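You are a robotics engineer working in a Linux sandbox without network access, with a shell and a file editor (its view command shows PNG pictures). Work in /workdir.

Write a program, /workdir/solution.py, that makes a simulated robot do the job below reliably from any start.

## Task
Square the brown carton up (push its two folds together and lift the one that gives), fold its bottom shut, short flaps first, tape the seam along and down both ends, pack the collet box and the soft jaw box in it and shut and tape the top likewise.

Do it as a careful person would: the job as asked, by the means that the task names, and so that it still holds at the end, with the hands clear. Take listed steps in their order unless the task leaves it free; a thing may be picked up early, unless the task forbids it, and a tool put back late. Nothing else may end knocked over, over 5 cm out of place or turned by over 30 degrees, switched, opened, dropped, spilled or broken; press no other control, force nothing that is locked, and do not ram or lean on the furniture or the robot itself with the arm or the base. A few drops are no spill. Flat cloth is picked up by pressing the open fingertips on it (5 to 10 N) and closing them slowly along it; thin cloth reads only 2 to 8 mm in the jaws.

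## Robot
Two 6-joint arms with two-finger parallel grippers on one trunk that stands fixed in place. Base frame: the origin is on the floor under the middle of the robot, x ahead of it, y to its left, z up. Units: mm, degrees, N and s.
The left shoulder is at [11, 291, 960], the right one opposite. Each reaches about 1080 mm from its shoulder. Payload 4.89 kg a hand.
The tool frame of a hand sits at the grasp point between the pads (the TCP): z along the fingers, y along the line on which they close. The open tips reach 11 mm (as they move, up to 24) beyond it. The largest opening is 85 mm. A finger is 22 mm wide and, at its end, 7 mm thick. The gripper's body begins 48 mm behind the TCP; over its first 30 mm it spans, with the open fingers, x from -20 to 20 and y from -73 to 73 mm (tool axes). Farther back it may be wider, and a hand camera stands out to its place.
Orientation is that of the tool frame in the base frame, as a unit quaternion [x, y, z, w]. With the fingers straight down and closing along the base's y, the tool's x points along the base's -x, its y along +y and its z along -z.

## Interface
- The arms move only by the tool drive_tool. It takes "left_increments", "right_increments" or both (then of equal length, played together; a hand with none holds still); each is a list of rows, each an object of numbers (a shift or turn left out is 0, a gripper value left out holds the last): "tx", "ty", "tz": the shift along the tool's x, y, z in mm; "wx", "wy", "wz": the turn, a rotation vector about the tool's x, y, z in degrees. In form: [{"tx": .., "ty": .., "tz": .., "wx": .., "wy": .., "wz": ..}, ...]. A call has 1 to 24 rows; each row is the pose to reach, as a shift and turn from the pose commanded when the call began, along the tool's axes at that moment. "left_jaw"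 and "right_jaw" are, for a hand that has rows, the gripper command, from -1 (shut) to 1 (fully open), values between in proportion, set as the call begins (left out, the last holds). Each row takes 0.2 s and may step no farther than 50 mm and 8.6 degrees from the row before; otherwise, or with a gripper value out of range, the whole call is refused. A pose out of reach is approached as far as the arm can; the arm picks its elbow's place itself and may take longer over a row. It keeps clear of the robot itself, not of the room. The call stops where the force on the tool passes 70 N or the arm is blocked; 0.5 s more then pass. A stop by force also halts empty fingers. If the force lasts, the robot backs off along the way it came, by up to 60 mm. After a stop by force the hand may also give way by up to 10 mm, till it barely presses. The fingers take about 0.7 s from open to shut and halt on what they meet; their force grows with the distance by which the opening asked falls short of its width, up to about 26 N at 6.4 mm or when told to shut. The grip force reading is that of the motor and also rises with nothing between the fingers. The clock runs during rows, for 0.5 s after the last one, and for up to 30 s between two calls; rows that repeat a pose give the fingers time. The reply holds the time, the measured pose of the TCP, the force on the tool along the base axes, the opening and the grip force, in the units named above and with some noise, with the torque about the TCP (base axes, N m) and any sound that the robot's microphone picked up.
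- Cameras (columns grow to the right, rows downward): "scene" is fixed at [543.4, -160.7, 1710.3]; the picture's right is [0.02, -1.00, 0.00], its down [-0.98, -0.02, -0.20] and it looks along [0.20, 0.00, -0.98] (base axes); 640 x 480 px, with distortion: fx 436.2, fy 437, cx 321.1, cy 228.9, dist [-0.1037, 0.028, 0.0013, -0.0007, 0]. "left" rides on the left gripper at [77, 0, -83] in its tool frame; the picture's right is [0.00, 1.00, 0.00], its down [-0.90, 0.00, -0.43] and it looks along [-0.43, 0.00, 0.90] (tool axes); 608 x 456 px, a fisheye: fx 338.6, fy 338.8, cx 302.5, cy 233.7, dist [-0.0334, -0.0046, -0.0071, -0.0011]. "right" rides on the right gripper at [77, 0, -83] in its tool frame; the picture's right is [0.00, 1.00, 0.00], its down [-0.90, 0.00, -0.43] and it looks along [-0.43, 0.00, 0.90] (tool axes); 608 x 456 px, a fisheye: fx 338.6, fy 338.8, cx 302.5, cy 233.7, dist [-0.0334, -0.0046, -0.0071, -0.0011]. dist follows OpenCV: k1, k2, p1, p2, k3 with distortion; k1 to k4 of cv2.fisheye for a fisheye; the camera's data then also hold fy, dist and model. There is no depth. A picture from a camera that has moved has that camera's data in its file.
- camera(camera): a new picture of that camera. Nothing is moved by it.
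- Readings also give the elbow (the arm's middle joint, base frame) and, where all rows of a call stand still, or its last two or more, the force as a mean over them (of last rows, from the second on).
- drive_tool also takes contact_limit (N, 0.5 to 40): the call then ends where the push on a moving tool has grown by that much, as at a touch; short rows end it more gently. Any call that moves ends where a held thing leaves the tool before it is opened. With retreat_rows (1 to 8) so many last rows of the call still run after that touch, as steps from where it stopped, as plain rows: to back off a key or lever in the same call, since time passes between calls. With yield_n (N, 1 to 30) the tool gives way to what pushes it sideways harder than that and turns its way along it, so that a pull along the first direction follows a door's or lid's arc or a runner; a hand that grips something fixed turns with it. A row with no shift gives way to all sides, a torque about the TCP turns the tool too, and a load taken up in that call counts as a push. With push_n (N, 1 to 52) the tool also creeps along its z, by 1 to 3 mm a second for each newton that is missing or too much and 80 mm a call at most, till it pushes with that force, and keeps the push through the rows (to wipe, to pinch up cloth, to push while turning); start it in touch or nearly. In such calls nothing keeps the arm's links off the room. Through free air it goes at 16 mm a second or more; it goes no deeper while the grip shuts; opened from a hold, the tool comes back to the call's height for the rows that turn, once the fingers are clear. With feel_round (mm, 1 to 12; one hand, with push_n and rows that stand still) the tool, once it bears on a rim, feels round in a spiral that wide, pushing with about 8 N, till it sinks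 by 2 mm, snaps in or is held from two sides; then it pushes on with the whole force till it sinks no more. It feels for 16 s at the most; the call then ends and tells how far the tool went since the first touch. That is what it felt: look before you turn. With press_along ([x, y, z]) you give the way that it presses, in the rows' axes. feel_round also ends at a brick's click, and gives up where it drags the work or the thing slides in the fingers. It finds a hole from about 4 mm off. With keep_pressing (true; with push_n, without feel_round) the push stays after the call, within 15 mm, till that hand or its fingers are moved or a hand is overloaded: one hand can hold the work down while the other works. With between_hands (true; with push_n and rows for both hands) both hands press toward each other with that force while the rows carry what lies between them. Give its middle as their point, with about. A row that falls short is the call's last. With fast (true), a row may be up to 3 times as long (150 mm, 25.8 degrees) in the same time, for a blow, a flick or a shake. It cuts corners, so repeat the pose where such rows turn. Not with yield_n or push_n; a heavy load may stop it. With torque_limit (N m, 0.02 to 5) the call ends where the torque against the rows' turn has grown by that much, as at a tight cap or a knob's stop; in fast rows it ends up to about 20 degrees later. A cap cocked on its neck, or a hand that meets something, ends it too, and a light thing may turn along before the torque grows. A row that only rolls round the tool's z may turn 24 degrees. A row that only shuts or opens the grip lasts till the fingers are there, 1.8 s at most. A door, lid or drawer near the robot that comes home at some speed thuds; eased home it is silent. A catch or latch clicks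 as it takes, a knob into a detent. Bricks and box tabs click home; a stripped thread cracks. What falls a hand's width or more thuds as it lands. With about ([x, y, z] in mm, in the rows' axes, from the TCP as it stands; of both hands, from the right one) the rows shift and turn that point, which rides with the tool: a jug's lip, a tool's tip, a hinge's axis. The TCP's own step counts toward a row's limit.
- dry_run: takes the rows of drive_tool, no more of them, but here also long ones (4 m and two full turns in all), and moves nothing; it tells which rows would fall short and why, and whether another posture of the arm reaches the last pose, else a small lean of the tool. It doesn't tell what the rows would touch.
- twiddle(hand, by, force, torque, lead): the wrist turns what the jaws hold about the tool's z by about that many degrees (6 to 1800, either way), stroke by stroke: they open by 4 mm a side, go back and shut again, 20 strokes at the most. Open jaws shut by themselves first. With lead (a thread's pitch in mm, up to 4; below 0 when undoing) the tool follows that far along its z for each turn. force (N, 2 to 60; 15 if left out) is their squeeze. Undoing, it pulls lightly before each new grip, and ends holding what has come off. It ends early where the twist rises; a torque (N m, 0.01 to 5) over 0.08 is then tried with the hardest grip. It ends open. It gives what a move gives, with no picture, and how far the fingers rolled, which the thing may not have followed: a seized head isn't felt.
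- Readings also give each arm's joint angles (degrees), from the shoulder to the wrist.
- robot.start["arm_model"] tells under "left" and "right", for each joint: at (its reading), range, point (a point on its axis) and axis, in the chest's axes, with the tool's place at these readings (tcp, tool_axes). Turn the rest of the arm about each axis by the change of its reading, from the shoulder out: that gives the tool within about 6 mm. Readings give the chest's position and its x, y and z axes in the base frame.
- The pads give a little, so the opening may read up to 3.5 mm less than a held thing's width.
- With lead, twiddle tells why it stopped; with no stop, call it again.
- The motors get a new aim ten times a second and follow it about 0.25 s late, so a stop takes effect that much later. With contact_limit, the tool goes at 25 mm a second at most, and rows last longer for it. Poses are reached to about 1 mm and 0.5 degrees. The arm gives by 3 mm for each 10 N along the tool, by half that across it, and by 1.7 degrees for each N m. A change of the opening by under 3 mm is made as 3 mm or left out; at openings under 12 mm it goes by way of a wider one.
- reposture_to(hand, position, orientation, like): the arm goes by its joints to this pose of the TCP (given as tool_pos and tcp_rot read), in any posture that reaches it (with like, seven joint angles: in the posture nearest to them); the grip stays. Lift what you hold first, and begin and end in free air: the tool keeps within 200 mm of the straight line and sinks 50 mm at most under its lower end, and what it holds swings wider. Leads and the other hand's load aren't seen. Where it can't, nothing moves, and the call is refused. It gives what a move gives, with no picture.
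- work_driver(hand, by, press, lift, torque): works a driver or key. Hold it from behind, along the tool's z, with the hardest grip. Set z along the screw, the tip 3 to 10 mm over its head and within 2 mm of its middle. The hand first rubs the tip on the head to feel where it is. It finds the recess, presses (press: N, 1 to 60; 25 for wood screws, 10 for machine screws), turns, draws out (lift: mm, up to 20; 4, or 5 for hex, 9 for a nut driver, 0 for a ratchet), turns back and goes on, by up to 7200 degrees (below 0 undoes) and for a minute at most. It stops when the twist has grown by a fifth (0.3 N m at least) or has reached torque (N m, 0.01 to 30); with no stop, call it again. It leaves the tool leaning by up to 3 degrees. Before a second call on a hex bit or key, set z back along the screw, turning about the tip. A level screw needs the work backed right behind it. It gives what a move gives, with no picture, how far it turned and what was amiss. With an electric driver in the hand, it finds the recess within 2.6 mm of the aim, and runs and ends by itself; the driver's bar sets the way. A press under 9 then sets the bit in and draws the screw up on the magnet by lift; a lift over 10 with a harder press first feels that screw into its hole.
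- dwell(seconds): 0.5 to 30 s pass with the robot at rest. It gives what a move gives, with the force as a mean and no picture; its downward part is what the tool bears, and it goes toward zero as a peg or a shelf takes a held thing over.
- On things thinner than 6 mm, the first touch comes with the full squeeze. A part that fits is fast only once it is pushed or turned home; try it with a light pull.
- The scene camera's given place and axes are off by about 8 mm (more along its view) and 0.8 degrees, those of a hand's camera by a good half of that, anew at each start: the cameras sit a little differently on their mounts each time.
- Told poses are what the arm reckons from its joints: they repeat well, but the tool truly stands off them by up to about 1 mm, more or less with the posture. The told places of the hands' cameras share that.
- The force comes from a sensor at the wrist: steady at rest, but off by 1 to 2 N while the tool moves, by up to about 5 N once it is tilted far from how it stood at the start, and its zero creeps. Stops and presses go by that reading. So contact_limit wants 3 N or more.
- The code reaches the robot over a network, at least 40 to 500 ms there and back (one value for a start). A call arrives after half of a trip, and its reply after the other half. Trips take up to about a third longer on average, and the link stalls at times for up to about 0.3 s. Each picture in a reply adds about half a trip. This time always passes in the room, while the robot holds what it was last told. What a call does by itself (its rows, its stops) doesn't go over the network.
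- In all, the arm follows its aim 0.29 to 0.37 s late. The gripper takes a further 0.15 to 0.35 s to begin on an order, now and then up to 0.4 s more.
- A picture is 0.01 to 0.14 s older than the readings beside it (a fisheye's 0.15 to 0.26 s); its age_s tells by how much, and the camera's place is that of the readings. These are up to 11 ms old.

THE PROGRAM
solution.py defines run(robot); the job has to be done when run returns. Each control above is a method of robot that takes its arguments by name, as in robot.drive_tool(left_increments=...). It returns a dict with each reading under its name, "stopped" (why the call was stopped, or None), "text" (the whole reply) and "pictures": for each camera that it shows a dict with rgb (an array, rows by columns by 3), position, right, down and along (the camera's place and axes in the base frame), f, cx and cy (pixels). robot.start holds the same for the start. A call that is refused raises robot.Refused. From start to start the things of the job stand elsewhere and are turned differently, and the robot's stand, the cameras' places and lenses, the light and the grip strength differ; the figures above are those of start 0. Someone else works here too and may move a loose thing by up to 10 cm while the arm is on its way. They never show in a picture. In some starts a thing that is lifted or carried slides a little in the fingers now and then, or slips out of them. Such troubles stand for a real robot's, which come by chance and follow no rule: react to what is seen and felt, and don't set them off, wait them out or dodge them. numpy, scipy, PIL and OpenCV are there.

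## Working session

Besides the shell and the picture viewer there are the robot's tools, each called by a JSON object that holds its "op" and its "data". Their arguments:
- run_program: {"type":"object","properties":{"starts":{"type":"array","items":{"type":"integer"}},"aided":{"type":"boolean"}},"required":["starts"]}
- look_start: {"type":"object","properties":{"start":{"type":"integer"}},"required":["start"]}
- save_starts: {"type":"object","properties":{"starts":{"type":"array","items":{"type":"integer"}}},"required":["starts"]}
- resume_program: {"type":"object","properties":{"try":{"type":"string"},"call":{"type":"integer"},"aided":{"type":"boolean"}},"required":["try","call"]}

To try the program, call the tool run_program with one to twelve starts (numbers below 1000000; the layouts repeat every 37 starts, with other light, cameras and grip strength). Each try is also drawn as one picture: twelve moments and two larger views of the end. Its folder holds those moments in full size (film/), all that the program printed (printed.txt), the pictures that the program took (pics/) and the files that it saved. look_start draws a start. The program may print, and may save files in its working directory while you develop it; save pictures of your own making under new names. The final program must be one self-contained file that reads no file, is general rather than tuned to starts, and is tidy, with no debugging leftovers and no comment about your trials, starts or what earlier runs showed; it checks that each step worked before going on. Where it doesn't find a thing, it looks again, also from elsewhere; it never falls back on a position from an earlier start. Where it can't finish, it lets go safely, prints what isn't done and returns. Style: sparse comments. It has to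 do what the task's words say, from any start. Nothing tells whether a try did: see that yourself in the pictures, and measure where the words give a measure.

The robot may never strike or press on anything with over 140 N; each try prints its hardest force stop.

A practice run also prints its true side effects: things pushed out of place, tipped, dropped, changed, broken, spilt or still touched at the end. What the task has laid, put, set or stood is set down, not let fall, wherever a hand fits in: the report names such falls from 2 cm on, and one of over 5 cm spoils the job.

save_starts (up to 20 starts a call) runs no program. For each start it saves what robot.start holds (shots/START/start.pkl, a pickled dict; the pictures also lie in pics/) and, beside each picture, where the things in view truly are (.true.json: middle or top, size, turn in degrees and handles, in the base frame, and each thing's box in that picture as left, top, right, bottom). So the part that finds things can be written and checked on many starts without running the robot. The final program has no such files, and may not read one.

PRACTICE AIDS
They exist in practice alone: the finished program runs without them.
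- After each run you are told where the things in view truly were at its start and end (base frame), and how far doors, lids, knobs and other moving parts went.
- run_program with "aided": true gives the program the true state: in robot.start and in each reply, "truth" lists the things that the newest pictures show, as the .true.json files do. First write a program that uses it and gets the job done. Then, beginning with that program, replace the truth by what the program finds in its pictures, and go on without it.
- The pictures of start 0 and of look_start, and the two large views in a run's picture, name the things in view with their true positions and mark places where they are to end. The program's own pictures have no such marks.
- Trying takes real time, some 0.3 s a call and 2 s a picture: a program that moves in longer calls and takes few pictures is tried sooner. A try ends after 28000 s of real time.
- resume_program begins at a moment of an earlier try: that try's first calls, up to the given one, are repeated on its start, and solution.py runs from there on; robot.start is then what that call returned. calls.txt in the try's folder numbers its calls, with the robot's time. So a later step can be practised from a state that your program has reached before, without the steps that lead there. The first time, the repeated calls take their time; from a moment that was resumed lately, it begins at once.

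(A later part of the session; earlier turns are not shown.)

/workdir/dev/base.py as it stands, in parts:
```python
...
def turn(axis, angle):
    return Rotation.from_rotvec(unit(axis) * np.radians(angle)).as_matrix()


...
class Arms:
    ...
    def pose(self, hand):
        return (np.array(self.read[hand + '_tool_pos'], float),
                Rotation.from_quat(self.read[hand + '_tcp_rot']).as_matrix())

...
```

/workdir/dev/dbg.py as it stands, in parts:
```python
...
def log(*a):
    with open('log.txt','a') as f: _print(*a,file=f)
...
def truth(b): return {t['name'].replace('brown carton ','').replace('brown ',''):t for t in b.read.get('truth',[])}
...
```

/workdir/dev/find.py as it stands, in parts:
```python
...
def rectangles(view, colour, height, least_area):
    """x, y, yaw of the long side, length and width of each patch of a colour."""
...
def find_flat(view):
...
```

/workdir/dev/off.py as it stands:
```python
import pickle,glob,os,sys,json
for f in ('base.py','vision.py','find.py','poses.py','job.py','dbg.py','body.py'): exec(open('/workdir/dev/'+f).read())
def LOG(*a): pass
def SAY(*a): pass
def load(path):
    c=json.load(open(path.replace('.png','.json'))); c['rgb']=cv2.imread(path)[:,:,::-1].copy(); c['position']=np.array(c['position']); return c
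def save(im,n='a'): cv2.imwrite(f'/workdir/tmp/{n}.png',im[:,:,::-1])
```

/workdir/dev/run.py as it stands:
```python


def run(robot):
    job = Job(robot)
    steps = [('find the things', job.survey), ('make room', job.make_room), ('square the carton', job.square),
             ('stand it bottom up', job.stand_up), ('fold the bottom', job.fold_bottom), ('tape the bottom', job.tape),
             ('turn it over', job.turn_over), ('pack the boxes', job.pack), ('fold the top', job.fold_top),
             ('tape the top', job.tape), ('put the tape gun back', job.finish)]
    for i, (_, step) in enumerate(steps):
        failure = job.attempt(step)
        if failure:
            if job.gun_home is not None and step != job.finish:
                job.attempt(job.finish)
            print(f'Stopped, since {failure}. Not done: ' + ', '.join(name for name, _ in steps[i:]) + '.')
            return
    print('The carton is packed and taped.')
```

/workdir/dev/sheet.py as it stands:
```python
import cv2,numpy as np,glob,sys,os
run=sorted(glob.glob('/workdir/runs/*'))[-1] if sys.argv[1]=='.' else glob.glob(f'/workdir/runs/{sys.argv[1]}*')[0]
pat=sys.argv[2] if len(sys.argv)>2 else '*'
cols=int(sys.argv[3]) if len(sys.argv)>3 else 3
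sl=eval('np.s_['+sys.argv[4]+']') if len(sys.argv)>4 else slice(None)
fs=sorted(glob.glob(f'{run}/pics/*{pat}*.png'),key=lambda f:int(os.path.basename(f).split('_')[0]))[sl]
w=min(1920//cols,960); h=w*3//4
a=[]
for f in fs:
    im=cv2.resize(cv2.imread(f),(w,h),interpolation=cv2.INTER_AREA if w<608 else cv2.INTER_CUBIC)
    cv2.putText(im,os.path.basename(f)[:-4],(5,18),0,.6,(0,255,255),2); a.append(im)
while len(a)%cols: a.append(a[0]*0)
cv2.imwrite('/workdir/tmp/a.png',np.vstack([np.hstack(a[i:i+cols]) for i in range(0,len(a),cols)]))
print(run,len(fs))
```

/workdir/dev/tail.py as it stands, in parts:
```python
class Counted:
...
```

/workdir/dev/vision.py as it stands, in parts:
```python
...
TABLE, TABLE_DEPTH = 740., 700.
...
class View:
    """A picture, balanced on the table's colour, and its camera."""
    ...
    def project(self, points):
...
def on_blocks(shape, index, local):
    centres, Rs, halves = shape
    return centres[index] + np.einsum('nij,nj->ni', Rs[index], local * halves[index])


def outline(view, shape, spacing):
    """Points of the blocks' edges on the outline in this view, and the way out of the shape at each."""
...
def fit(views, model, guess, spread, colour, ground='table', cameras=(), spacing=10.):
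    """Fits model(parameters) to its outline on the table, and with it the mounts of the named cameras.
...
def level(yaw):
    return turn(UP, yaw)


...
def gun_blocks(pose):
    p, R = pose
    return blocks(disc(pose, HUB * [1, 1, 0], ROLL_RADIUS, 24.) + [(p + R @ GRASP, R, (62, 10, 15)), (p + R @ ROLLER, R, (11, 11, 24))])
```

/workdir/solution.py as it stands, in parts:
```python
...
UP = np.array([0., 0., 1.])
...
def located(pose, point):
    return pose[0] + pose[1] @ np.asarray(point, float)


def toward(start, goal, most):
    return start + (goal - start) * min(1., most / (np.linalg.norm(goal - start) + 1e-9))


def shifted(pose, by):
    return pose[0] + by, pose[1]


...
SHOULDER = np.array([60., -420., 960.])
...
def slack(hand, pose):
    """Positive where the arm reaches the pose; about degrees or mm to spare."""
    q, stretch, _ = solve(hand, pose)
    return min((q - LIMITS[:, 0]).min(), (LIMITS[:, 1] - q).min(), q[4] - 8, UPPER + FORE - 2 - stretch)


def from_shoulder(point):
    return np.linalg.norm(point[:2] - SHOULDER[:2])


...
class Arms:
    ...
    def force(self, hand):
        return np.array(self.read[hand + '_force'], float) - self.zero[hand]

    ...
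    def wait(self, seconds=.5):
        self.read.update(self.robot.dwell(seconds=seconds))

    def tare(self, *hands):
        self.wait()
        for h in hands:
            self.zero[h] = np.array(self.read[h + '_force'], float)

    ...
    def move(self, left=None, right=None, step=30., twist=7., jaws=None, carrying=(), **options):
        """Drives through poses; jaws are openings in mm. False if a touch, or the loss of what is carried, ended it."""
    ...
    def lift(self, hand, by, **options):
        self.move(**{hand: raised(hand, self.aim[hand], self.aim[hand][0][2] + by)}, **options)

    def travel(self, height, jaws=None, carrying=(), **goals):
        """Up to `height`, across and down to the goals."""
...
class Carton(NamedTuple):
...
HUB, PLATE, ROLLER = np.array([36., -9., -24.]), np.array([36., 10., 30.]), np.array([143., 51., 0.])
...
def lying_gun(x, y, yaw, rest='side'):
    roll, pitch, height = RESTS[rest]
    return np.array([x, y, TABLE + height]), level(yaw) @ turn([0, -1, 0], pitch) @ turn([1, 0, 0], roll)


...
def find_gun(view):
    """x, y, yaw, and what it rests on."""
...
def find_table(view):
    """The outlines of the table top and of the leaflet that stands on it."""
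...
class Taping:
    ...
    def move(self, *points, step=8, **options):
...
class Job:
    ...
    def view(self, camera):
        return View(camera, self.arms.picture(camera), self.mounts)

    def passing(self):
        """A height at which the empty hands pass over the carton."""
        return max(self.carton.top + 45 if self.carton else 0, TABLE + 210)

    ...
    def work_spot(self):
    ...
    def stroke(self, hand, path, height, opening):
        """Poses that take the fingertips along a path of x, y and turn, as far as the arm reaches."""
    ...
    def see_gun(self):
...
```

View /workdir/tmp/a.png

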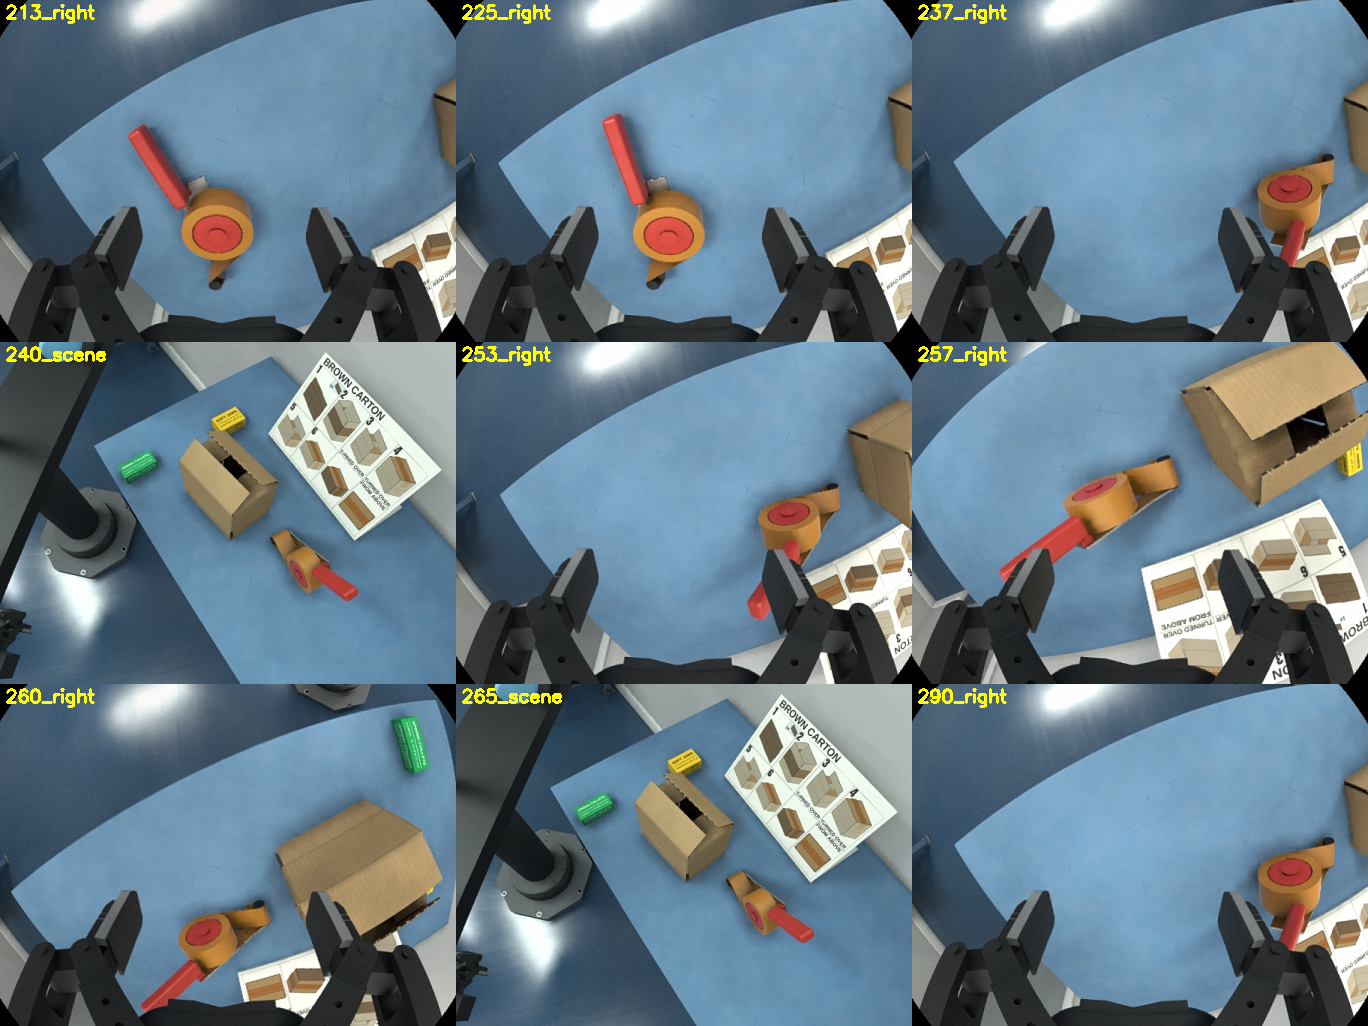

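```bash
cd /workdir; cat > tmp/d2.py <<'E'
exec(open('/workdir/dev/off.py').read())
d='runs/069_start338/pics/'
mounts={c:np.zeros(6) for c in ('scene','left','right')}
V=lambda k: View(k.split('_')[1],load(d+k+'.png'),mounts)
g=find_flat(V('002_scene'))
ks=sorted(os.path.basename(f)[:-4] for f in glob.glob(d+'*.png'))[4:13]
fit([V(k) for k in ks], flat_carton, [*g.xy, g.yaw], [50, 50, 20], 'brown', cameras=tuple(mounts))
names='240_scene 253_right 257_right 260_right 237_right 249_left'.split()
views=[V(k) for k in names]
def free(p): return np.array([p[0],p[1],TABLE+p[5]]), level(p[2])@turn([0,-1,0],p[4])@turn([1,0,0],p[3])
print(list(rectangles(views[0],'red',35,1500)))
res=[]
for roll in (-90,-120,-150):
  for pitch in (0,-15,-30):
    r=fit(views[:4],lambda p:gun_blocks(free(p)),[900,-260,140,roll,pitch,55],[50,50,20,30,20,20],'warm')
    res.append(r); print(roll,pitch,r)
p=max(res,key=lambda r:r[1]*(1-r[2]))[0]; pose=free(p)
ims=[]
for v in views:
    S=3; q0=v.project(pose[0][None])[0]
    im=cv2.resize(v.data['rgb'],None,fx=S,fy=S,interpolation=cv2.INTER_CUBIC)
    sh=gun_blocks(pose); idx,loc,_,_=outline(v,sh,5.)
    if len(idx):
      for q in v.project(on_blocks(sh,idx,loc)): cv2.circle(im,tuple(int((c+.5)*S) for c in q),1,(0,255,0),-1)
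    im=cv2.copyMakeBorder(im,1300,1300,1300,1300,0); x,y=np.clip((q0*S).astype(int),-500,2200)+1300
    ims.append(im[y-280:y+280,x-310:x+310])
save(np.vstack([np.hstack(ims[:3]),np.hstack(ims[3:])]))
E
python3 tmp/d2.py
```

```text
[(1012.3327026367188, -215.47328186035156, 147.7243537902832, 122.81838989257812, 50.01734161376953)]
-90 0 (array([ 943.2, -241.4,  114.9, -132.7,  -28.5,   55.2]), 32, np.float64(0.9083094555847899))
-90 -15 (array([ 955.4, -231.5,  122. , -143.8,    1.2,   50. ]), 38, np.float64(0.8749999999971217))
-90 -30 (array([ 900., -260.,  140.,  -90.,  -30.,   55.]), 0, 1.0)
-120 0 (array([ 934. , -245.2,  135.3, -115.9,    5.4,   35.6]), 18, np.float64(0.9501385041524927))
-120 -15 (array([ 900., -260.,  140., -120.,  -15.,   55.]), 0, 1.0)
-120 -30 (array([ 900., -260.,  140., -120.,  -30.,   55.]), 0, 1.0)
-150 0 (array([ 947.1, -234.6,  135.6, -123.8,    4. ,   46. ]), 46, np.float64(0.8763440860191496))
-150 -15 (array([ 900., -260.,  140., -150.,  -15.,   55.]), 0, 1.0)
-150 -30 (array([ 900., -260.,  140., -150.,  -30.,   55.]), 0, 1.0)
```

View /workdir/tmp/a.png

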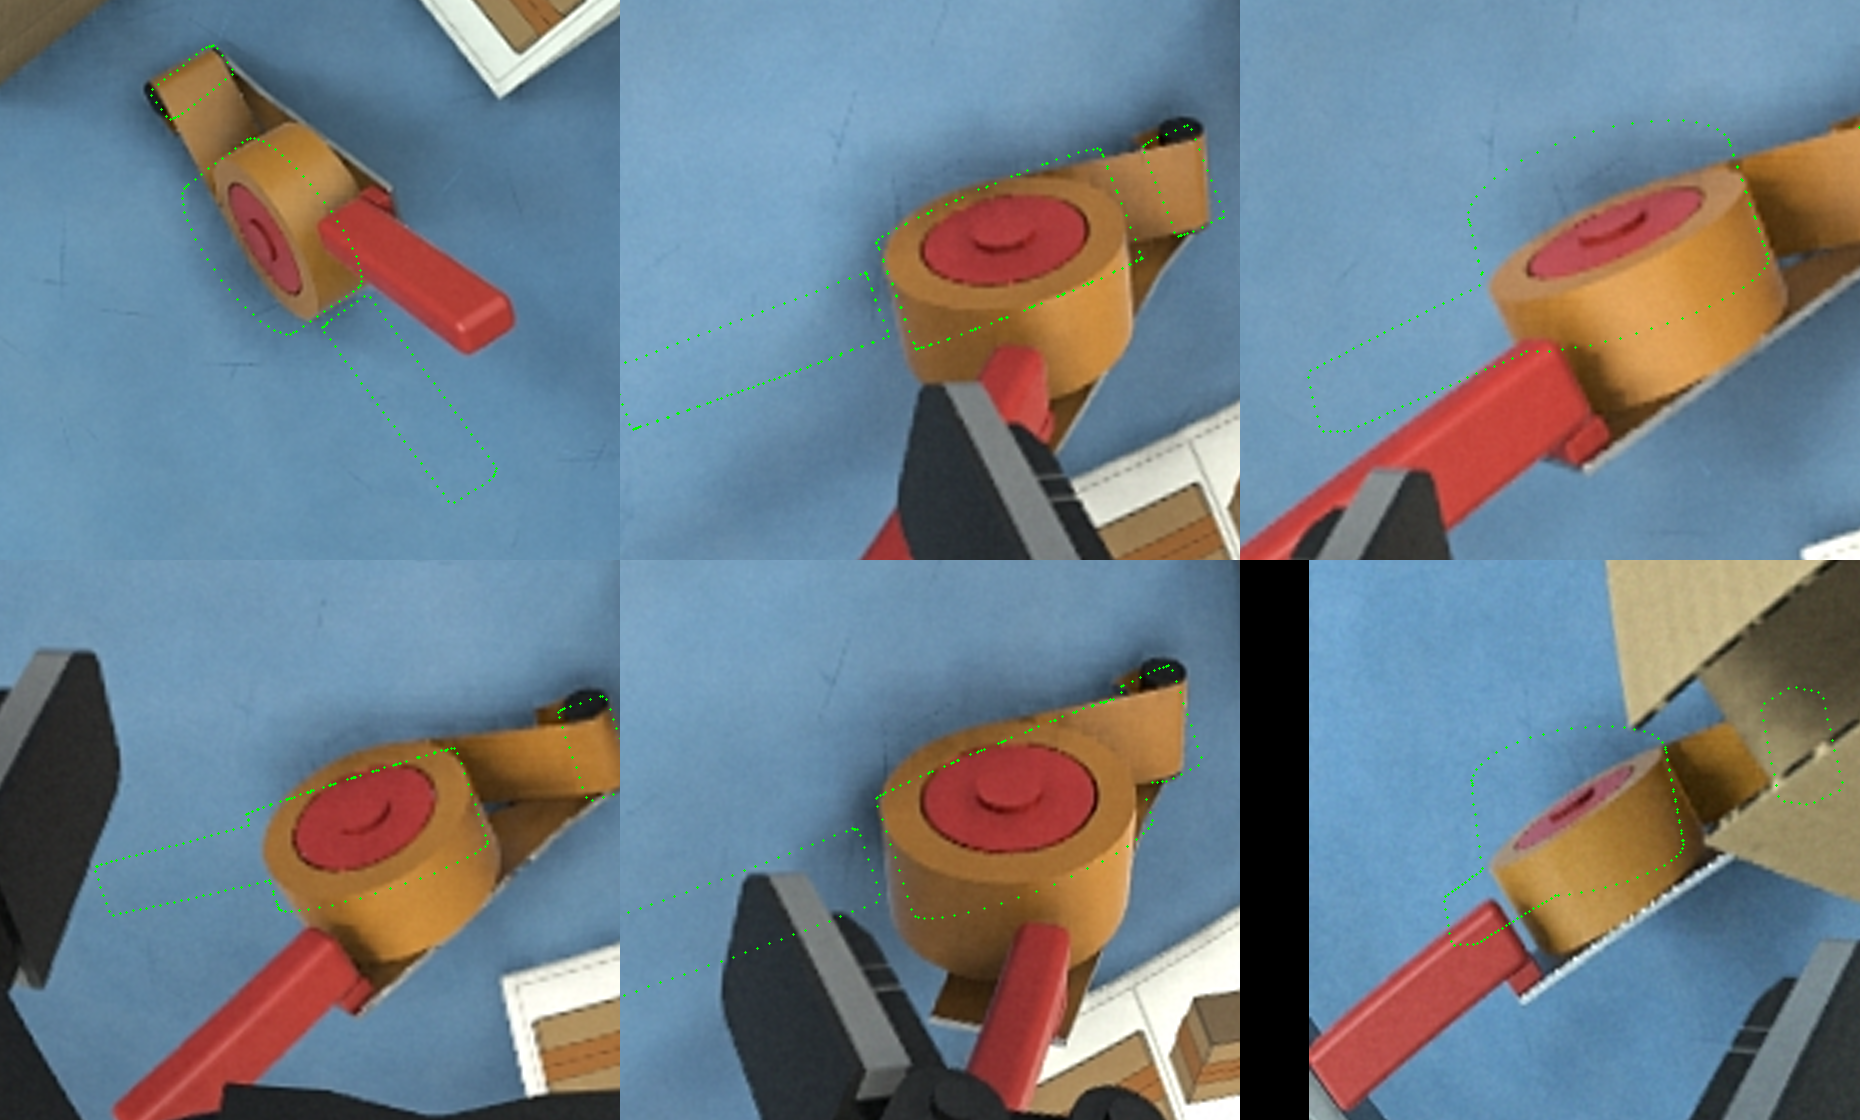

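```bash
cd /workdir; python3 - <<'E'
s=open('tmp/d2.py').read()
a=s.index('res=[]'); b=s.index('p=max(res')
s=s[:a]+'''res=[]
for roll in (-90,):
  for pitch in (-20,-35,-50):
   for x,y in ((930,-220),(950,-230),(970,-235)):
    for h in (70,95):
      r=fit(views[:4],lambda p:gun_blocks(free(p)),[x,y,150,roll,pitch,h],[50,50,20,30,20,20],'warm')
      res.append(r)
for r in sorted(res,key=lambda r:-r[1]*(1-r[2]))[:5]: print(r)
'''+s[b:]
open('tmp/d2.py','w').write(s)
E
python3 tmp/d2.py
```

```text
[(1012.3327026367188, -215.47328186035156, 147.7243537902832, 122.81838989257812, 50.01734161376953)]
(array([ 950.2, -216.8,  137.8,  -82.4,  -65. ,   80.4]), 90, np.float64(0.6603773584880741))
(array([ 950.5, -216.5,  138.8,  -81.6,  -64.9,   80.2]), 88, np.float64(0.6575875486355737))
(array([ 950. , -216.9,  137.5,  -82.6,  -65. ,   80.5]), 89, np.float64(0.662878787876277))
(array([ 950. , -216.9,  137.5,  -82.5,  -65. ,   80.6]), 89, np.float64(0.6641509433937202))
(array([ 950.6, -216.1,  139.6,  -81.4,  -64.9,   80.3]), 84, np.float64(0.665338645415676))
```

View /workdir/tmp/a.png

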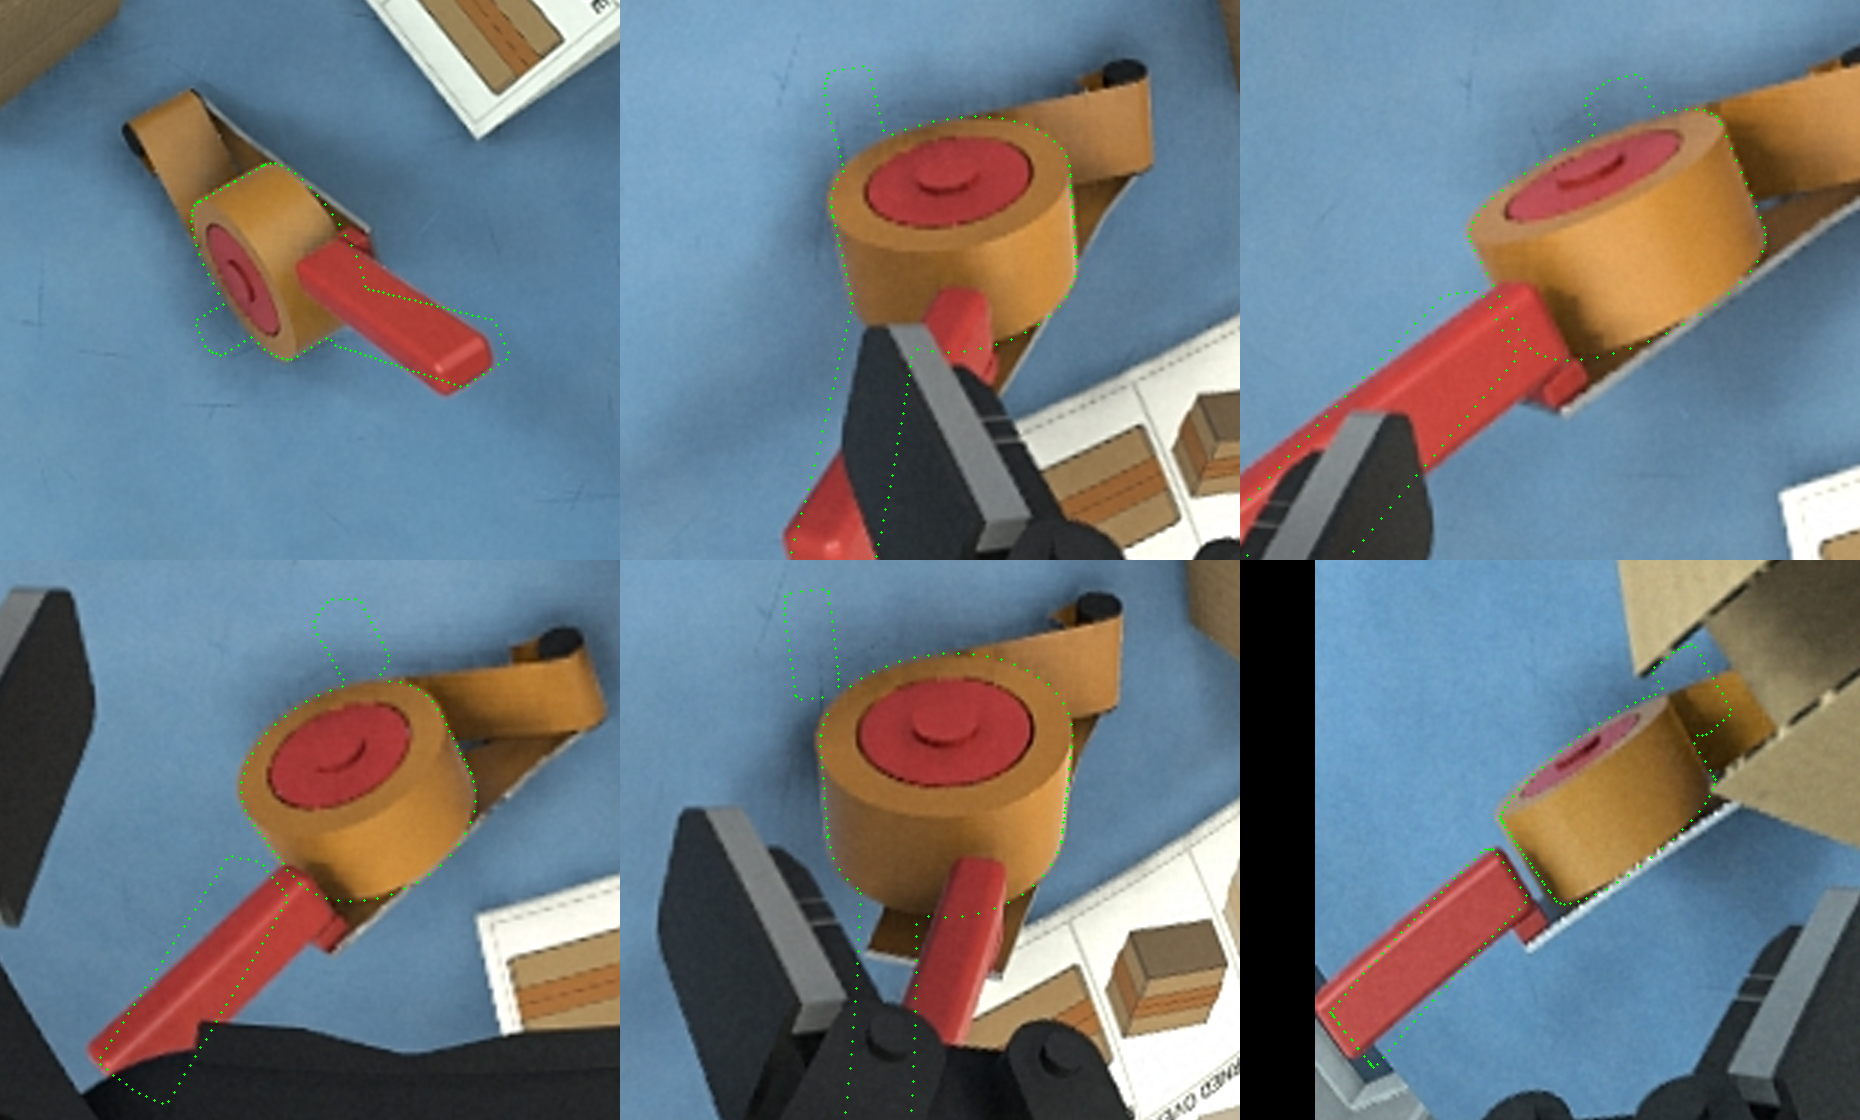

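```bash
cd /workdir; sed -i 's/for roll in (-90,):/for roll in (90,):/; s/for pitch in (-20,-35,-50):/for pitch in (-40,-50):/; s/\[x,y,150,roll/[x,y,125,roll/' tmp/d2.py; python3 tmp/d2.py
```

```text
[(1012.3327026367188, -215.47328186035156, 147.7243537902832, 122.81838989257812, 50.01734161376953)]
(array([ 945.3, -213.7,  129.9,   92. ,  -48.3,   84.2]), 169, np.float64(0.3346456692900211))
(array([ 945.3, -213.7,  130. ,   92. ,  -48.3,   84.2]), 169, np.float64(0.3372549019594618))
(array([ 945.4, -213.7,  129.9,   92. ,  -48.3,   84.1]), 169, np.float64(0.3398437499986725))
(array([ 945.4, -213.7,  129.9,   92. ,  -48.3,   84.1]), 169, np.float64(0.3398437499986725))
(array([ 945.4, -213.8,  129.9,   91.9,  -48.4,   84.4]), 169, np.float64(0.3398437499986725))
```

View /workdir/tmp/a.png

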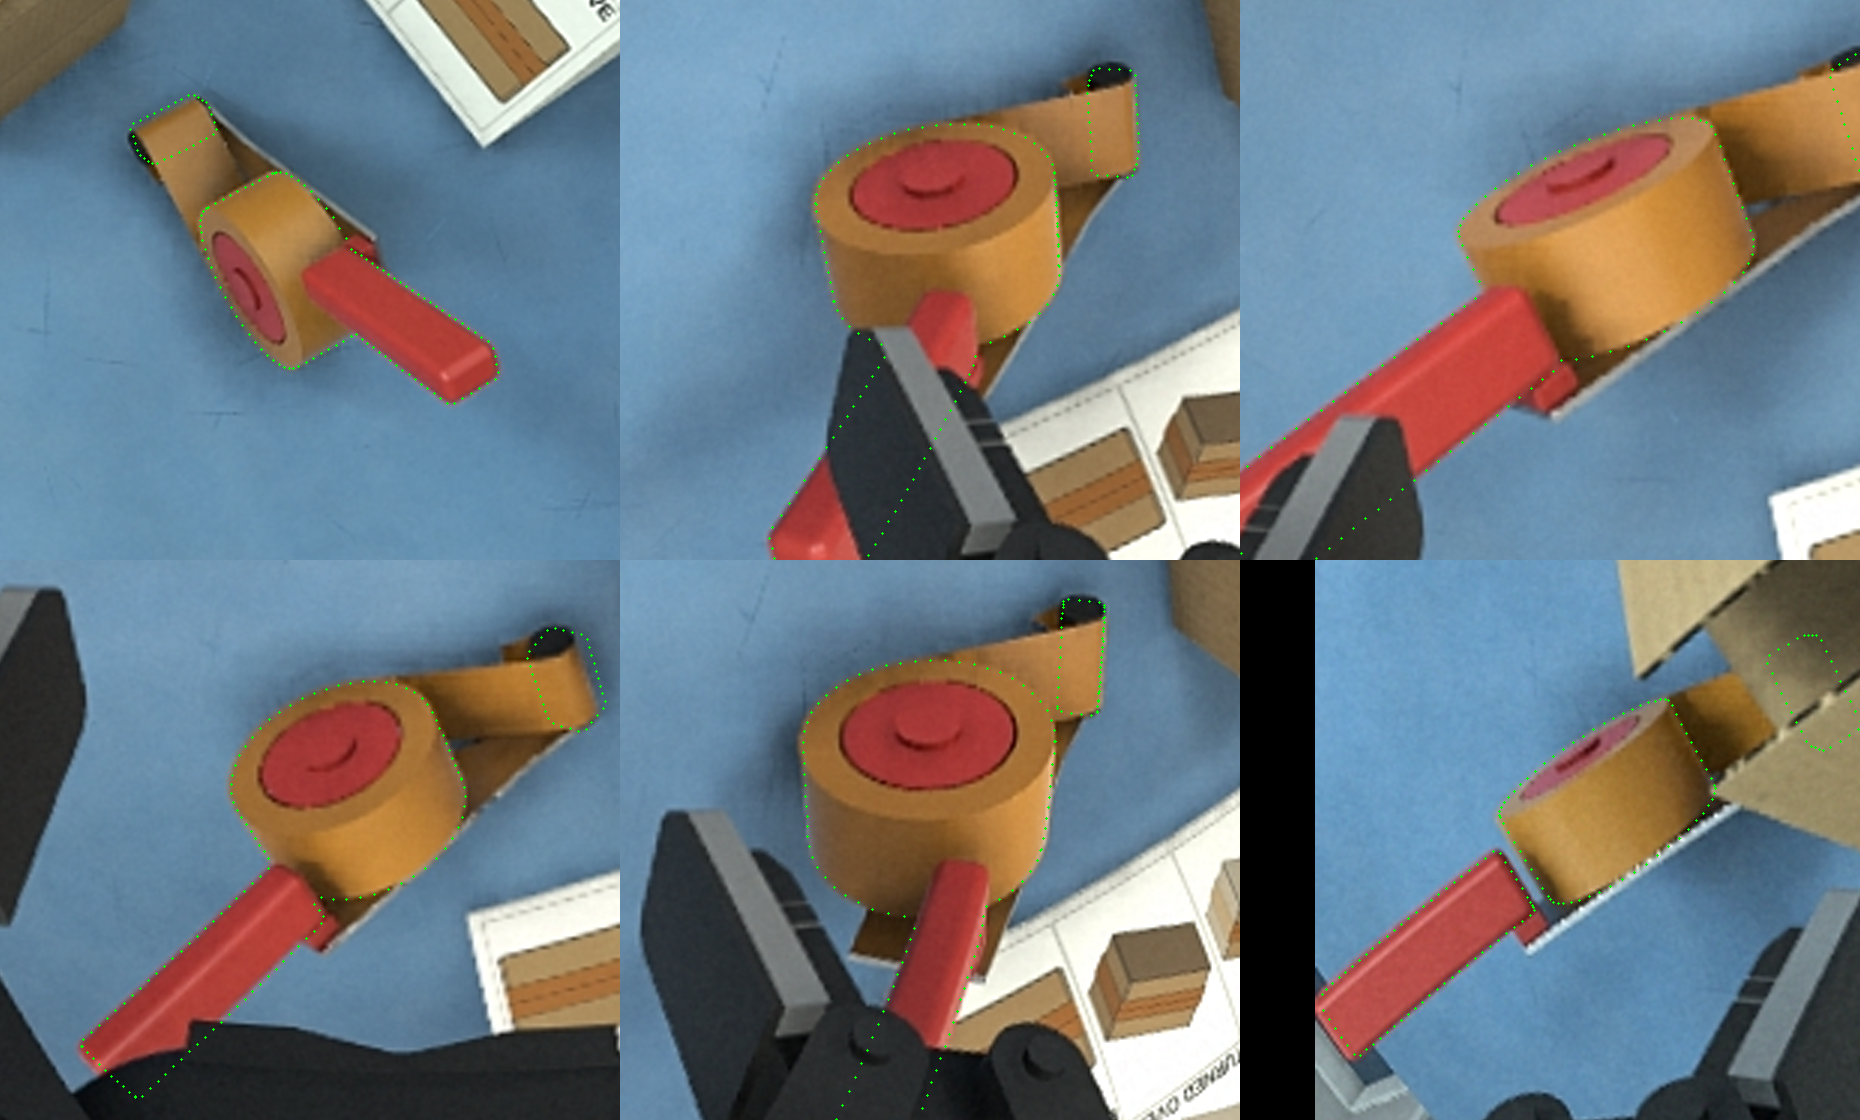

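```bash
cd /workdir/dev; cat mk.sh; cat dbg.py; cat x6.py; ls; cat final.py; grep -n "def run" -A40 main.py 2>/dev/null | head -80
```

```text
#!/bin/bash
# usage: mk.sh LAST [run-prefix step]
cd /workdir/dev
R=None; if [ -n "$2" ]; then R="'$(ls -d /workdir/runs/$2*)/s$3.pkl'"; python3 -c "import pickle;print('call',pickle.load(open($R,'rb'))['calls'])"; fi
(cat base.py vision.py find.py poses.py job.py dbg.py tail.py; cat plan.py; echo "RESUME=$R; LAST=$1") > ../solution.py; python3 -c "import ast;ast.parse(open('/workdir/solution.py').read())"

# ---- dev only
np.set_printoptions(precision=1,suppress=True,linewidth=200)
NCALL=[0]; _print=print
def log(*a):
    with open('log.txt','a') as f: _print(*a,file=f)
def DEBUG(arms,reply):
    if reply['stopped'] and 'as much as was asked' not in reply['stopped']: log('  STOP t',reply['clock'],reply['stopped'][:70])
    for k in reply:
        if (' hand' in k and not k.startswith('stopped')) or ('heard' in k and reply[k].replace('rip','').strip(', ')): log('  MSG t',reply['clock'],k[:60],str(reply[k])[:170])
def truth(b): return {t['name'].replace('brown carton ','').replace('brown ',''):t for t in b.read.get('truth',[])}
def angles(b):
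    T=truth(b); c=T.get('carton',{})
    if not T: return ''
    return ' '.join(f"{''.join(w[0] for w in k.split())}={t['now']:.0f}" for k,t in sorted(T.items()) if 'now' in t and abs(t['now'])>1.5 and abs(t['now']-90)>1.5 and k not in ('back wall','right wall'))+f" c={c.get('centre')} y={c.get('yaw')} t={c.get('tilt')}".replace('.0','')
def keep(b,tag,pic):
    import pickle
    pickle.dump({'pic':pic,'truth':b.read.get('truth'),'poses':{h:b.pose(h) for h in HANDS},'w':{h:b.width(h) for h in HANDS}},open(f'k{NCALL[0]:03d}_{tag}.pkl','wb')); NCALL[0]+=1
def LOG(job,tag,*a):
    extra=''
    if tag in('carton',) and truth(job.arms):
        T=truth(job.arms); w=[T.get(k,{}).get('centre') for k in ('left wall','right wall')]
        extra=f"| true {(np.array(w[0])+w[1])[:2]/2 if None not in w else ''} {angles(job.arms)}"
    log(tag,f"t{job.arms.read['clock']:.0f} n{job.arms.robot.n}" if job else '',*[np.round(x,2) if isinstance(x,float) else x for x in a],extra)
    if tag=='TROUBLE': _print(tag,job.arms.read['clock'],*a)
def SAY(job,tag):
    b=job.arms; M=level(job.carton.yaw).T
    log(' ',tag,f"t{b.read['clock']:.0f}",'L',M@b.force('left'),'R',M@b.force('right'),angles(b))

def gun_truth(self):
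    t=truth(self.arms).get('red tape gun',{}); a,v=level(WORK_YAW)[:,:2].T
    if not t: return 'unseen'
    c=np.array(t['centre'])-[*self.carton.xy,TABLE]
    return f"u {c@a:.0f} v {c@v:.0f} z {c[2]:.0f} yaw {t['yaw']} tilt {t.get('tilt')}"
def drops(self):
    arms=self.arms
    while FRACS:
        self.take_gun(); f=FRACS.pop(0)
        T=Taping(self); way=[T.gun(*p) for p in [(-148,-45,56),(-148,45,56),(0,45,75),(220,45,READY_ANGLE)]]
        lying=compose(lying_gun(*self.gun),self.gun_grip)
        if f<1: arms.move(right=way[::-1],step=45,twist=8)
        else: way=self.gun_path(lying)[::-1]+[shifted(lying,UP*40)]
        rows=arms.rows({'right':way},45 if f<1 else 35,8)['right']; k=max(int(len(rows)*(f%1)),1)
        arms.move(right=rows[:k],step=50,twist=8.5); at=T.roller()
        arms.move(right=rows[k:k+6] or rows[-1],step=50,twist=8.5,jaws={'right':OPEN},carrying=['right']); arms.wait(1.5)
        self.gun_grip=None; arms.grip(right=70); arms.move(right=shifted(backed(arms.aim['right'],25),UP*70))
        self.go_home(*HANDS); r=find_gun(self.view('scene')); a,v=level(WORK_YAW)[:2,:2].T
        r=r and (np.array([(r[0][:2]-self.carton.xy)@a,(r[0][:2]-self.carton.xy)@v,r[0][2]]).round(),r[1])
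        log('DROP',f,at,'->',r,gun_truth(self)); print('DROP',f,at.round(),'->',r)
        self.see_carton()
    self.return_gun()
Job.turn_over=Job.finish=drops
base.py
body.py
cam.py
dbg.py
e1.py
e10.py
e11.py
e12.py
e13.py
e14.py
e15.py
e16.py
e17.py
e18.py
e19.py
e2.py
e20.py
e21.py
e3.py
e4.py
e5.py
e6.py
e7.py
e8.py
e9.py
ed.py
ex.py
final.py
final_055.py
final_065.py
final_066.py
final_069.py
find.py
job.py
job_045.py
job_051.py
job_055.py
job_063.py
job_066.py
job_old.py
kin.py
lib0.py
mk.sh
mkx.sh
mock.py
off.py
plan.py
poses.py
run.py
sheet.py
t.py
tail.py
tools.py
vision.py
vision_066.py
x1.py
x10.py
x11.py
x12.py
x13.py
x2.py
x3.py
x4.py
x5.py
x6.py
x7.py
x8.py
x9.py
import re,ast
src=''.join(open('/workdir/dev/'+f).read() for f in ('base.py','vision.py','find.py','poses.py','job.py','run.py'))
out=[l for l in src.split('\n') if not re.match(r'\s*(for view in views: )?(DEBUG|LOG|SAY|keep)\(',l)]
src='\n'.join(out).replace("all([tape_shows(view, self.carton) for view in views])","all(tape_shows(view, self.carton) for view in views)")
ast.parse(src); assert not re.search(r'DEBUG|LOG|SAY|truth',src)
open('/workdir/solution.py','w').write(src); print(len(out),'lines')
```

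```bash
cd /workdir/dev; cat tail.py plan.py; sed -n '/def see_gun/,/def withdraw/p' job.py | grep -n "LOG\|SAY\|keep" ; sed -n '128,146p' ../runs/069_start347/calls.txt
```

```text
class Counted:
    def __init__(s,r,n): s.r=r; s.n=n; s.start=r.start; s.Refused=r.Refused
    def __getattr__(s,k):
        f=getattr(s.r,k)
        def g(**kw):
            s.n+=1; return f(**kw)
        return g
def run(robot):
    import pickle,traceback
    robot=Counted(robot,0); job=Job(robot); first=0
    if RESUME:
        st=pickle.load(open(RESUME,'rb')); first=st.pop('step'); robot.n=st.pop('calls'); job.arms.aim=st.pop('aim'); job.__dict__.update(st)
        job.carton=job.carton and Carton(*job.carton)
    def mark(i):
        st={k:v for k,v in job.__dict__.items() if k!='arms'}; st.update(step=i,calls=robot.n,aim=job.arms.aim,carton=job.carton and tuple(job.carton))
        pickle.dump(st,open(f's{i}.pkl','wb')); log('==',i,(PLAN+['end'])[i],'call',robot.n)
    for i,step in list(enumerate(PLAN))[first:LAST]:
        mark(i)
        try:
            f=job.attempt(getattr(job,step))
            if f: print('GAVE UP in',step,f); break
        except Exception as e:
            log(traceback.format_exc()); print('GAVE UP in',step,repr(e)); break
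    else: mark(i+1); print('all done')
PLAN=['survey','make_room','square','stand_up','fold_bottom','tape','turn_over','pack','fold_top','tape','finish']
5:            LOG(self, 'gun', found, truth(self.arms).get('red tape gun', {}).get('centre'), truth(self.arms).get('red tape gun', {}).get('yaw'))
36:                SAY(self, f"hanging {arms.width('right')} {truth(arms).get('red tape gun', {}).get('tilt')}")
38:                SAY(self, f"trailed {arms.aim['right'][0] - down[-1][0]}")
124:        LOG(self, 'grip', p, agree, {k: truth(self.arms).get('red tape gun', {}).get(k) for k in ('yaw', 'tilt')})
151:            SAY(self, f"laid {arms.aim['right'][0] - lying[0]}")
164:            for view in views: keep(self.arms, 'taped', view.data)
128 286.9 s dwell
129 287.0 s camera
130 287.1 s camera
131 293.0 s drive_tool
132 294.1 s dwell
133 294.2 s camera
134 301.3 s drive_tool
135 303.4 s drive_tool
136 306.0 s drive_tool
137 308.7 s drive_tool
138 312.4 s drive_tool
139 314.4 s drive_tool
140 315.7 s drive_tool
141 320.4 s drive_tool
142 321.4 s dwell
143 321.5 s camera
144 326.3 s drive_tool
145 328.8 s drive_tool
146 331.1 s drive_tool
```

```bash
cd /workdir/dev; cat > x14.py <<'E'

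def rebuild(job,d):
    import glob,json,os
    def V(k):
        c=json.load(open(d+k+'.json')); c['rgb']=cv2.imread(d+k+'.png')[:,:,::-1].copy(); c['position']=np.array(c['position'])
        return View(k.split('_')[1],c,job.mounts)
    g=find_flat(V('002_scene')); ks=sorted(os.path.basename(f)[:-4] for f in glob.glob(d+'*.png'))[4:13]
    fit([V(k) for k in ks], flat_carton, [*g.xy, g.yaw], [50, 50, 20], 'brown', cameras=tuple(job.mounts))
    scene=V(ks[-1]); job.table,job.leaflet=find_table(scene); job.gun=job.gun_home=find_gun(V(HOMEPIC))[0]; job.spot=job.work_spot()
    job.carton=Carton(job.spot,-45,1,88,(52,89,52,89),(0,0,0,0))
E
cat > x15.py <<'E'
HOMEPIC='164_right'
def run(robot):
    robot=Counted(robot,0); job=Job(robot); rebuild(job,'/workdir/runs/069_start347/pics/'); arms=job.arms
    job.see_gun(); log('gun',job.gun,truth(arms).get('red tape gun'))
    for depth in (43,20,0):
        pose=lying_gun(*job.gun)
        start=toward(located(pose, HUB * [1, 1, 0]), SHOULDER * [1, 1, 0] + UP * pose[0][2], depth)+UP*24
        poses=job.stroke('right',[(*start[:2], 0), (*toward(start[:2], SHOULDER[:2], 40), 0)], start[2], 0)
        log('depth',depth,'start',start,from_shoulder(start),'z',poses[0][1][:,2],'x',poses[0][1][:,0],slack('right',poses[0]))
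        arms.travel(job.passing(), jaws={'right': 0}, right=shifted(poses[0], UP * 25)); arms.tare('right')
        log(' above',arms.pose('right')[0]-poses[0][0])
        t=not arms.move(step=4, contact_limit=5, right=shifted(poses[0], -UP * 8))
        off=arms.aim['right'][0][2]-poses[0][0][2]; arms.wait(); log(' touched',t,off,arms.pose('right')[0]-poses[0][0],arms.force('right'))
        job.view('right'); job.view('scene')
        for pose in poses:
            arms.move(right=shifted(pose, UP * (off - 4))); log('  ',arms.pose('right')[0]-pose[0],arms.force('right'))
        job.view('scene')
        arms.lift('right',35); job.see_gun(); log('gun',job.gun)
E
./mk.sh 11; cat x14.py x15.py >> ../solution.py
```

```text
(no output)
```

{"op": "resume_program", "data": {"try": "069_start347", "call": 143, "aided": true}}

```text
start 347: the program ran to its end; ended at 388 s after 48 calls; force stops 0; side effects: none; picture: runs/070_start347/film.png
truly, at the start (base frame, mm): brown carton middle [660.0, -93.0, 742.0], turned -53.0 degrees; collet box middle [747.0, 137.0, 758.0], turned -161.0 degrees; brown carton inside top [624.0, -119.0, 813.0], turned -53.0 degrees; soft jaw box middle [617.0, 224.0, 760.0], turned 106.0 degrees; brown carton back bottom flap middle [674.0, -257.0, 751.0], turned to 0.0 degrees (shut 90.0, open 0.0); brown carton front bottom flap middle [591.0, -144.0, 742.0], turned to 0.0 degrees (shut 90.0, open 0.0); brown carton left bottom flap middle [576.0, -118.0, 748.0], turned to 0.0 degrees (shut 90.0, open 0.0); brown carton back wall middle [744.0, -205.0, 751.0], turned to 178.0 degrees (shut 90.0, open 0.0); brown carton left wall middle [642.0, -69.0, 748.0], turned to 2.0 degrees (shut 90.0, open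 0.0); leaflet middle [1023.0, 167.0, 873.0], turned -42.0 degrees; brown carton left top flap middle [709.0, -20.0, 748.0], turned to 0.0 degrees (shut 90.0, open 0.0); brown carton back top flap middle [813.0, -154.0, 751.0], turned to 0.0 degrees (shut 90.0, open 0.0); brown carton front top flap middle [730.0, -41.0, 742.0], turned to 0.0 degrees (shut 90.0, open 0.0)
truly, at the end (base frame, mm): brown carton middle [634.0, -98.0, 861.0], turned -39.0 degrees; collet box middle [713.0, 317.0, 758.0], turned -136.0 degrees; brown carton inside top [679.0, -42.0, 906.0], turned -39.0 degrees; soft jaw box middle [617.0, 224.0, 760.0], turned 106.0 degrees; brown carton left bottom flap middle [629.0, -3.0, 909.0], turned to 88.5 degrees (shut 90.0, open 0.0); brown carton left wall middle [602.0, 21.0, 861.0], turned to 87.9 degrees (shut 90.0, open 0.0); brown carton back bottom flap middle [711.0, -10.0, 935.0], turned to 50.2 degrees (shut 90.0, open 0.0); brown carton front bottom flap middle [651.0, -76.0, 934.0], turned to 51.8 degrees (shut 90.0, open 0.0); brown carton back wall middle [728.0, 11.0, 861.0], turned to 92.1 degrees (shut 90.0, open 0.0); brown carton left top flap middle [602.0, 21.0, 779.0], turned to 0.0 degrees (shut 90.0, open 0.0); brown carton right bottom flap middle [733.0, -84.0, 907.0], turned to 91.8 degrees (shut 90.0, open 0.0); brown carton right wall middle [760.0, -107.0, 861.0], turned to 87.9 degrees (shut 90.0, open 0.0); red tape gun middle [1096.0, -261.0, 769.0], turned 108.0 degrees; brown carton back top flap middle [728.0, 11.0, 775.0], turned to -0.3 degrees (shut 90.0, open 0.0); brown carton front top flap middle [635.0, -97.0, 775.0], turned to 1.5 degrees (shut 90.0, open 0.0); brown carton right top flap middle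 [760.0, -107.0, 779.0], turned to -0.0 degrees (shut 90.0, open 0.0)
truly, parts that move: brown carton back bottom flap turns from 90 (shut) to 0 (open) degrees: 0 at the start, 0 to 86.8 on the way, 50.2 at the end; brown carton front bottom flap turns from 90 (shut) to 0 (open) degrees: 0 at the start, 0 to 89.2 on the way, 51.8 at the end; brown carton left bottom flap turns from 90 (shut) to 0 (open) degrees: 0 at the start, 0 to 146.2 on the way, 88.5 at the end; brown carton back wall turns from 90 (shut) to 0 (open) degrees: 178 at the start, 45 to 178 on the way, 92.1 at the end; brown carton left wall turns from 90 (shut) to 0 (open) degrees: 2 at the start, 2 to 135 on the way, 87.9 at the end; brown carton left top flap turns from 90 (shut) to 0 (open) degrees: 0 at the start, 0 to 0 on the way, 0 at the end; brown carton back top flap turns from 90 (shut) to 0 (open) degrees: 0 at the start, -0.3 to 0.4 on the way, -0.3 at the end; brown carton front top flap turns from 90 (shut) to 0 (open) degrees: 0 at the start, 0 to 1.5 on the way, 1.5 at the end
```

```bash
cd /workdir; cat runs/070_start347/log.txt | cut -c1-300; python3 dev/sheet.py 070 '*' 4 '-12:'
```

```text
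gun t327 n3 (array([1119.8, -258.6,  100.5]), 'side') [1122.0, -259.0, 769.0] 101.0 
gun [1119.8 -258.6  100.5] {'name': 'red tape gun', 'centre': [1122.0, -259.0, 769.0], 'size': [307.0, 125.0, 58.0], 'yaw': 101.0, 'tilt': 0, 'foot_top_z': [740.0, 798.0], 'handles': [[1157.0, -347.0, 769.0]]}
depth 43 start [1062.1 -232.8  793. ] 1019.4235729749183 z [ 0.6  0.1 -0.8] x [-0.8 -0.2 -0.6] 30.889151949202635
 above [ 0.7 -1.6 25.3]
 touched True 0.9405861593471627 [ 0.7 -1.4  0.9] [-0.1 -0.6  0.6]
   [ 0.1 -1.4  0.4] [-0.9 -2.9  6.1]
   [-0.1  0.1 -3. ] [0.6 0.3 1.7]
   [-0.4 -0.3 -3.7] [-0.2 -0.2 -0.7]
   [ 0.2  0.3 -4.2] [ 0.6 -0.4  0.1]
gun t346 n18 (array([1120.3, -258.7,  100.1]), 'side') [1123.0, -259.0, 769.0] 101.0 
gun [1120.3 -258.7  100.1]
depth 20 start [1085.4 -228.5  793. ] 1043.174614015611 z [ 0.8 -0.  -0.6] x [-0.6  0.  -0.8] 33.28047127133539
 above [ 0.5  0.4 25.5]
 touched True 0.8680022980574904 [0.3 0.4 0.9] [-0.2  0.1  0.7]
   [-0.2  0.3  0.7] [0.2 1.  6.5]
   [-0.2 -0.3 -1.1] [1.6 0.8 2.9]
   [ 0.2  0.4 -3. ] [1.  0.2 0.9]
   [ 0.8 -0.2 -2.5] [-0.2  0.9  1.7]
gun t367 n33 (array([1118.5, -259.1,  100.2]), 'side') [1121.0, -259.0, 769.0] 101.0 
gun [1118.5 -259.1  100.2]
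depth 0 start [1103.3 -225.3  793. ] 1061.2708319103754 z [ 0.7  0.2 -0.6] x [-0.6 -0.2 -0.8] 22.676674016093102
 above [ 0.4 -0.6 24. ]
 touched True 4.86800229805749 [ 0.3 -0.7  4.9] [-0.3  0.1  0.5]
   [ 0.2 -0.7  4.8] [-1.4 -0.3  5.7]
   [0.6 0.1 5. ] [2.3 0.6 5.6]
   [0.6 0.2 5.1] [2.3 1.3 5.8]
   [ 0.3 -0.   4.9] [1.2 0.8 6.7]
gun t387 n48 (array([1093.5, -259.9,  107.8]), 'side') [1096.0, -261.0, 769.0] 108.0 
gun [1093.5 -259.9  107.8]
/workdir/runs/070_start347 12
```

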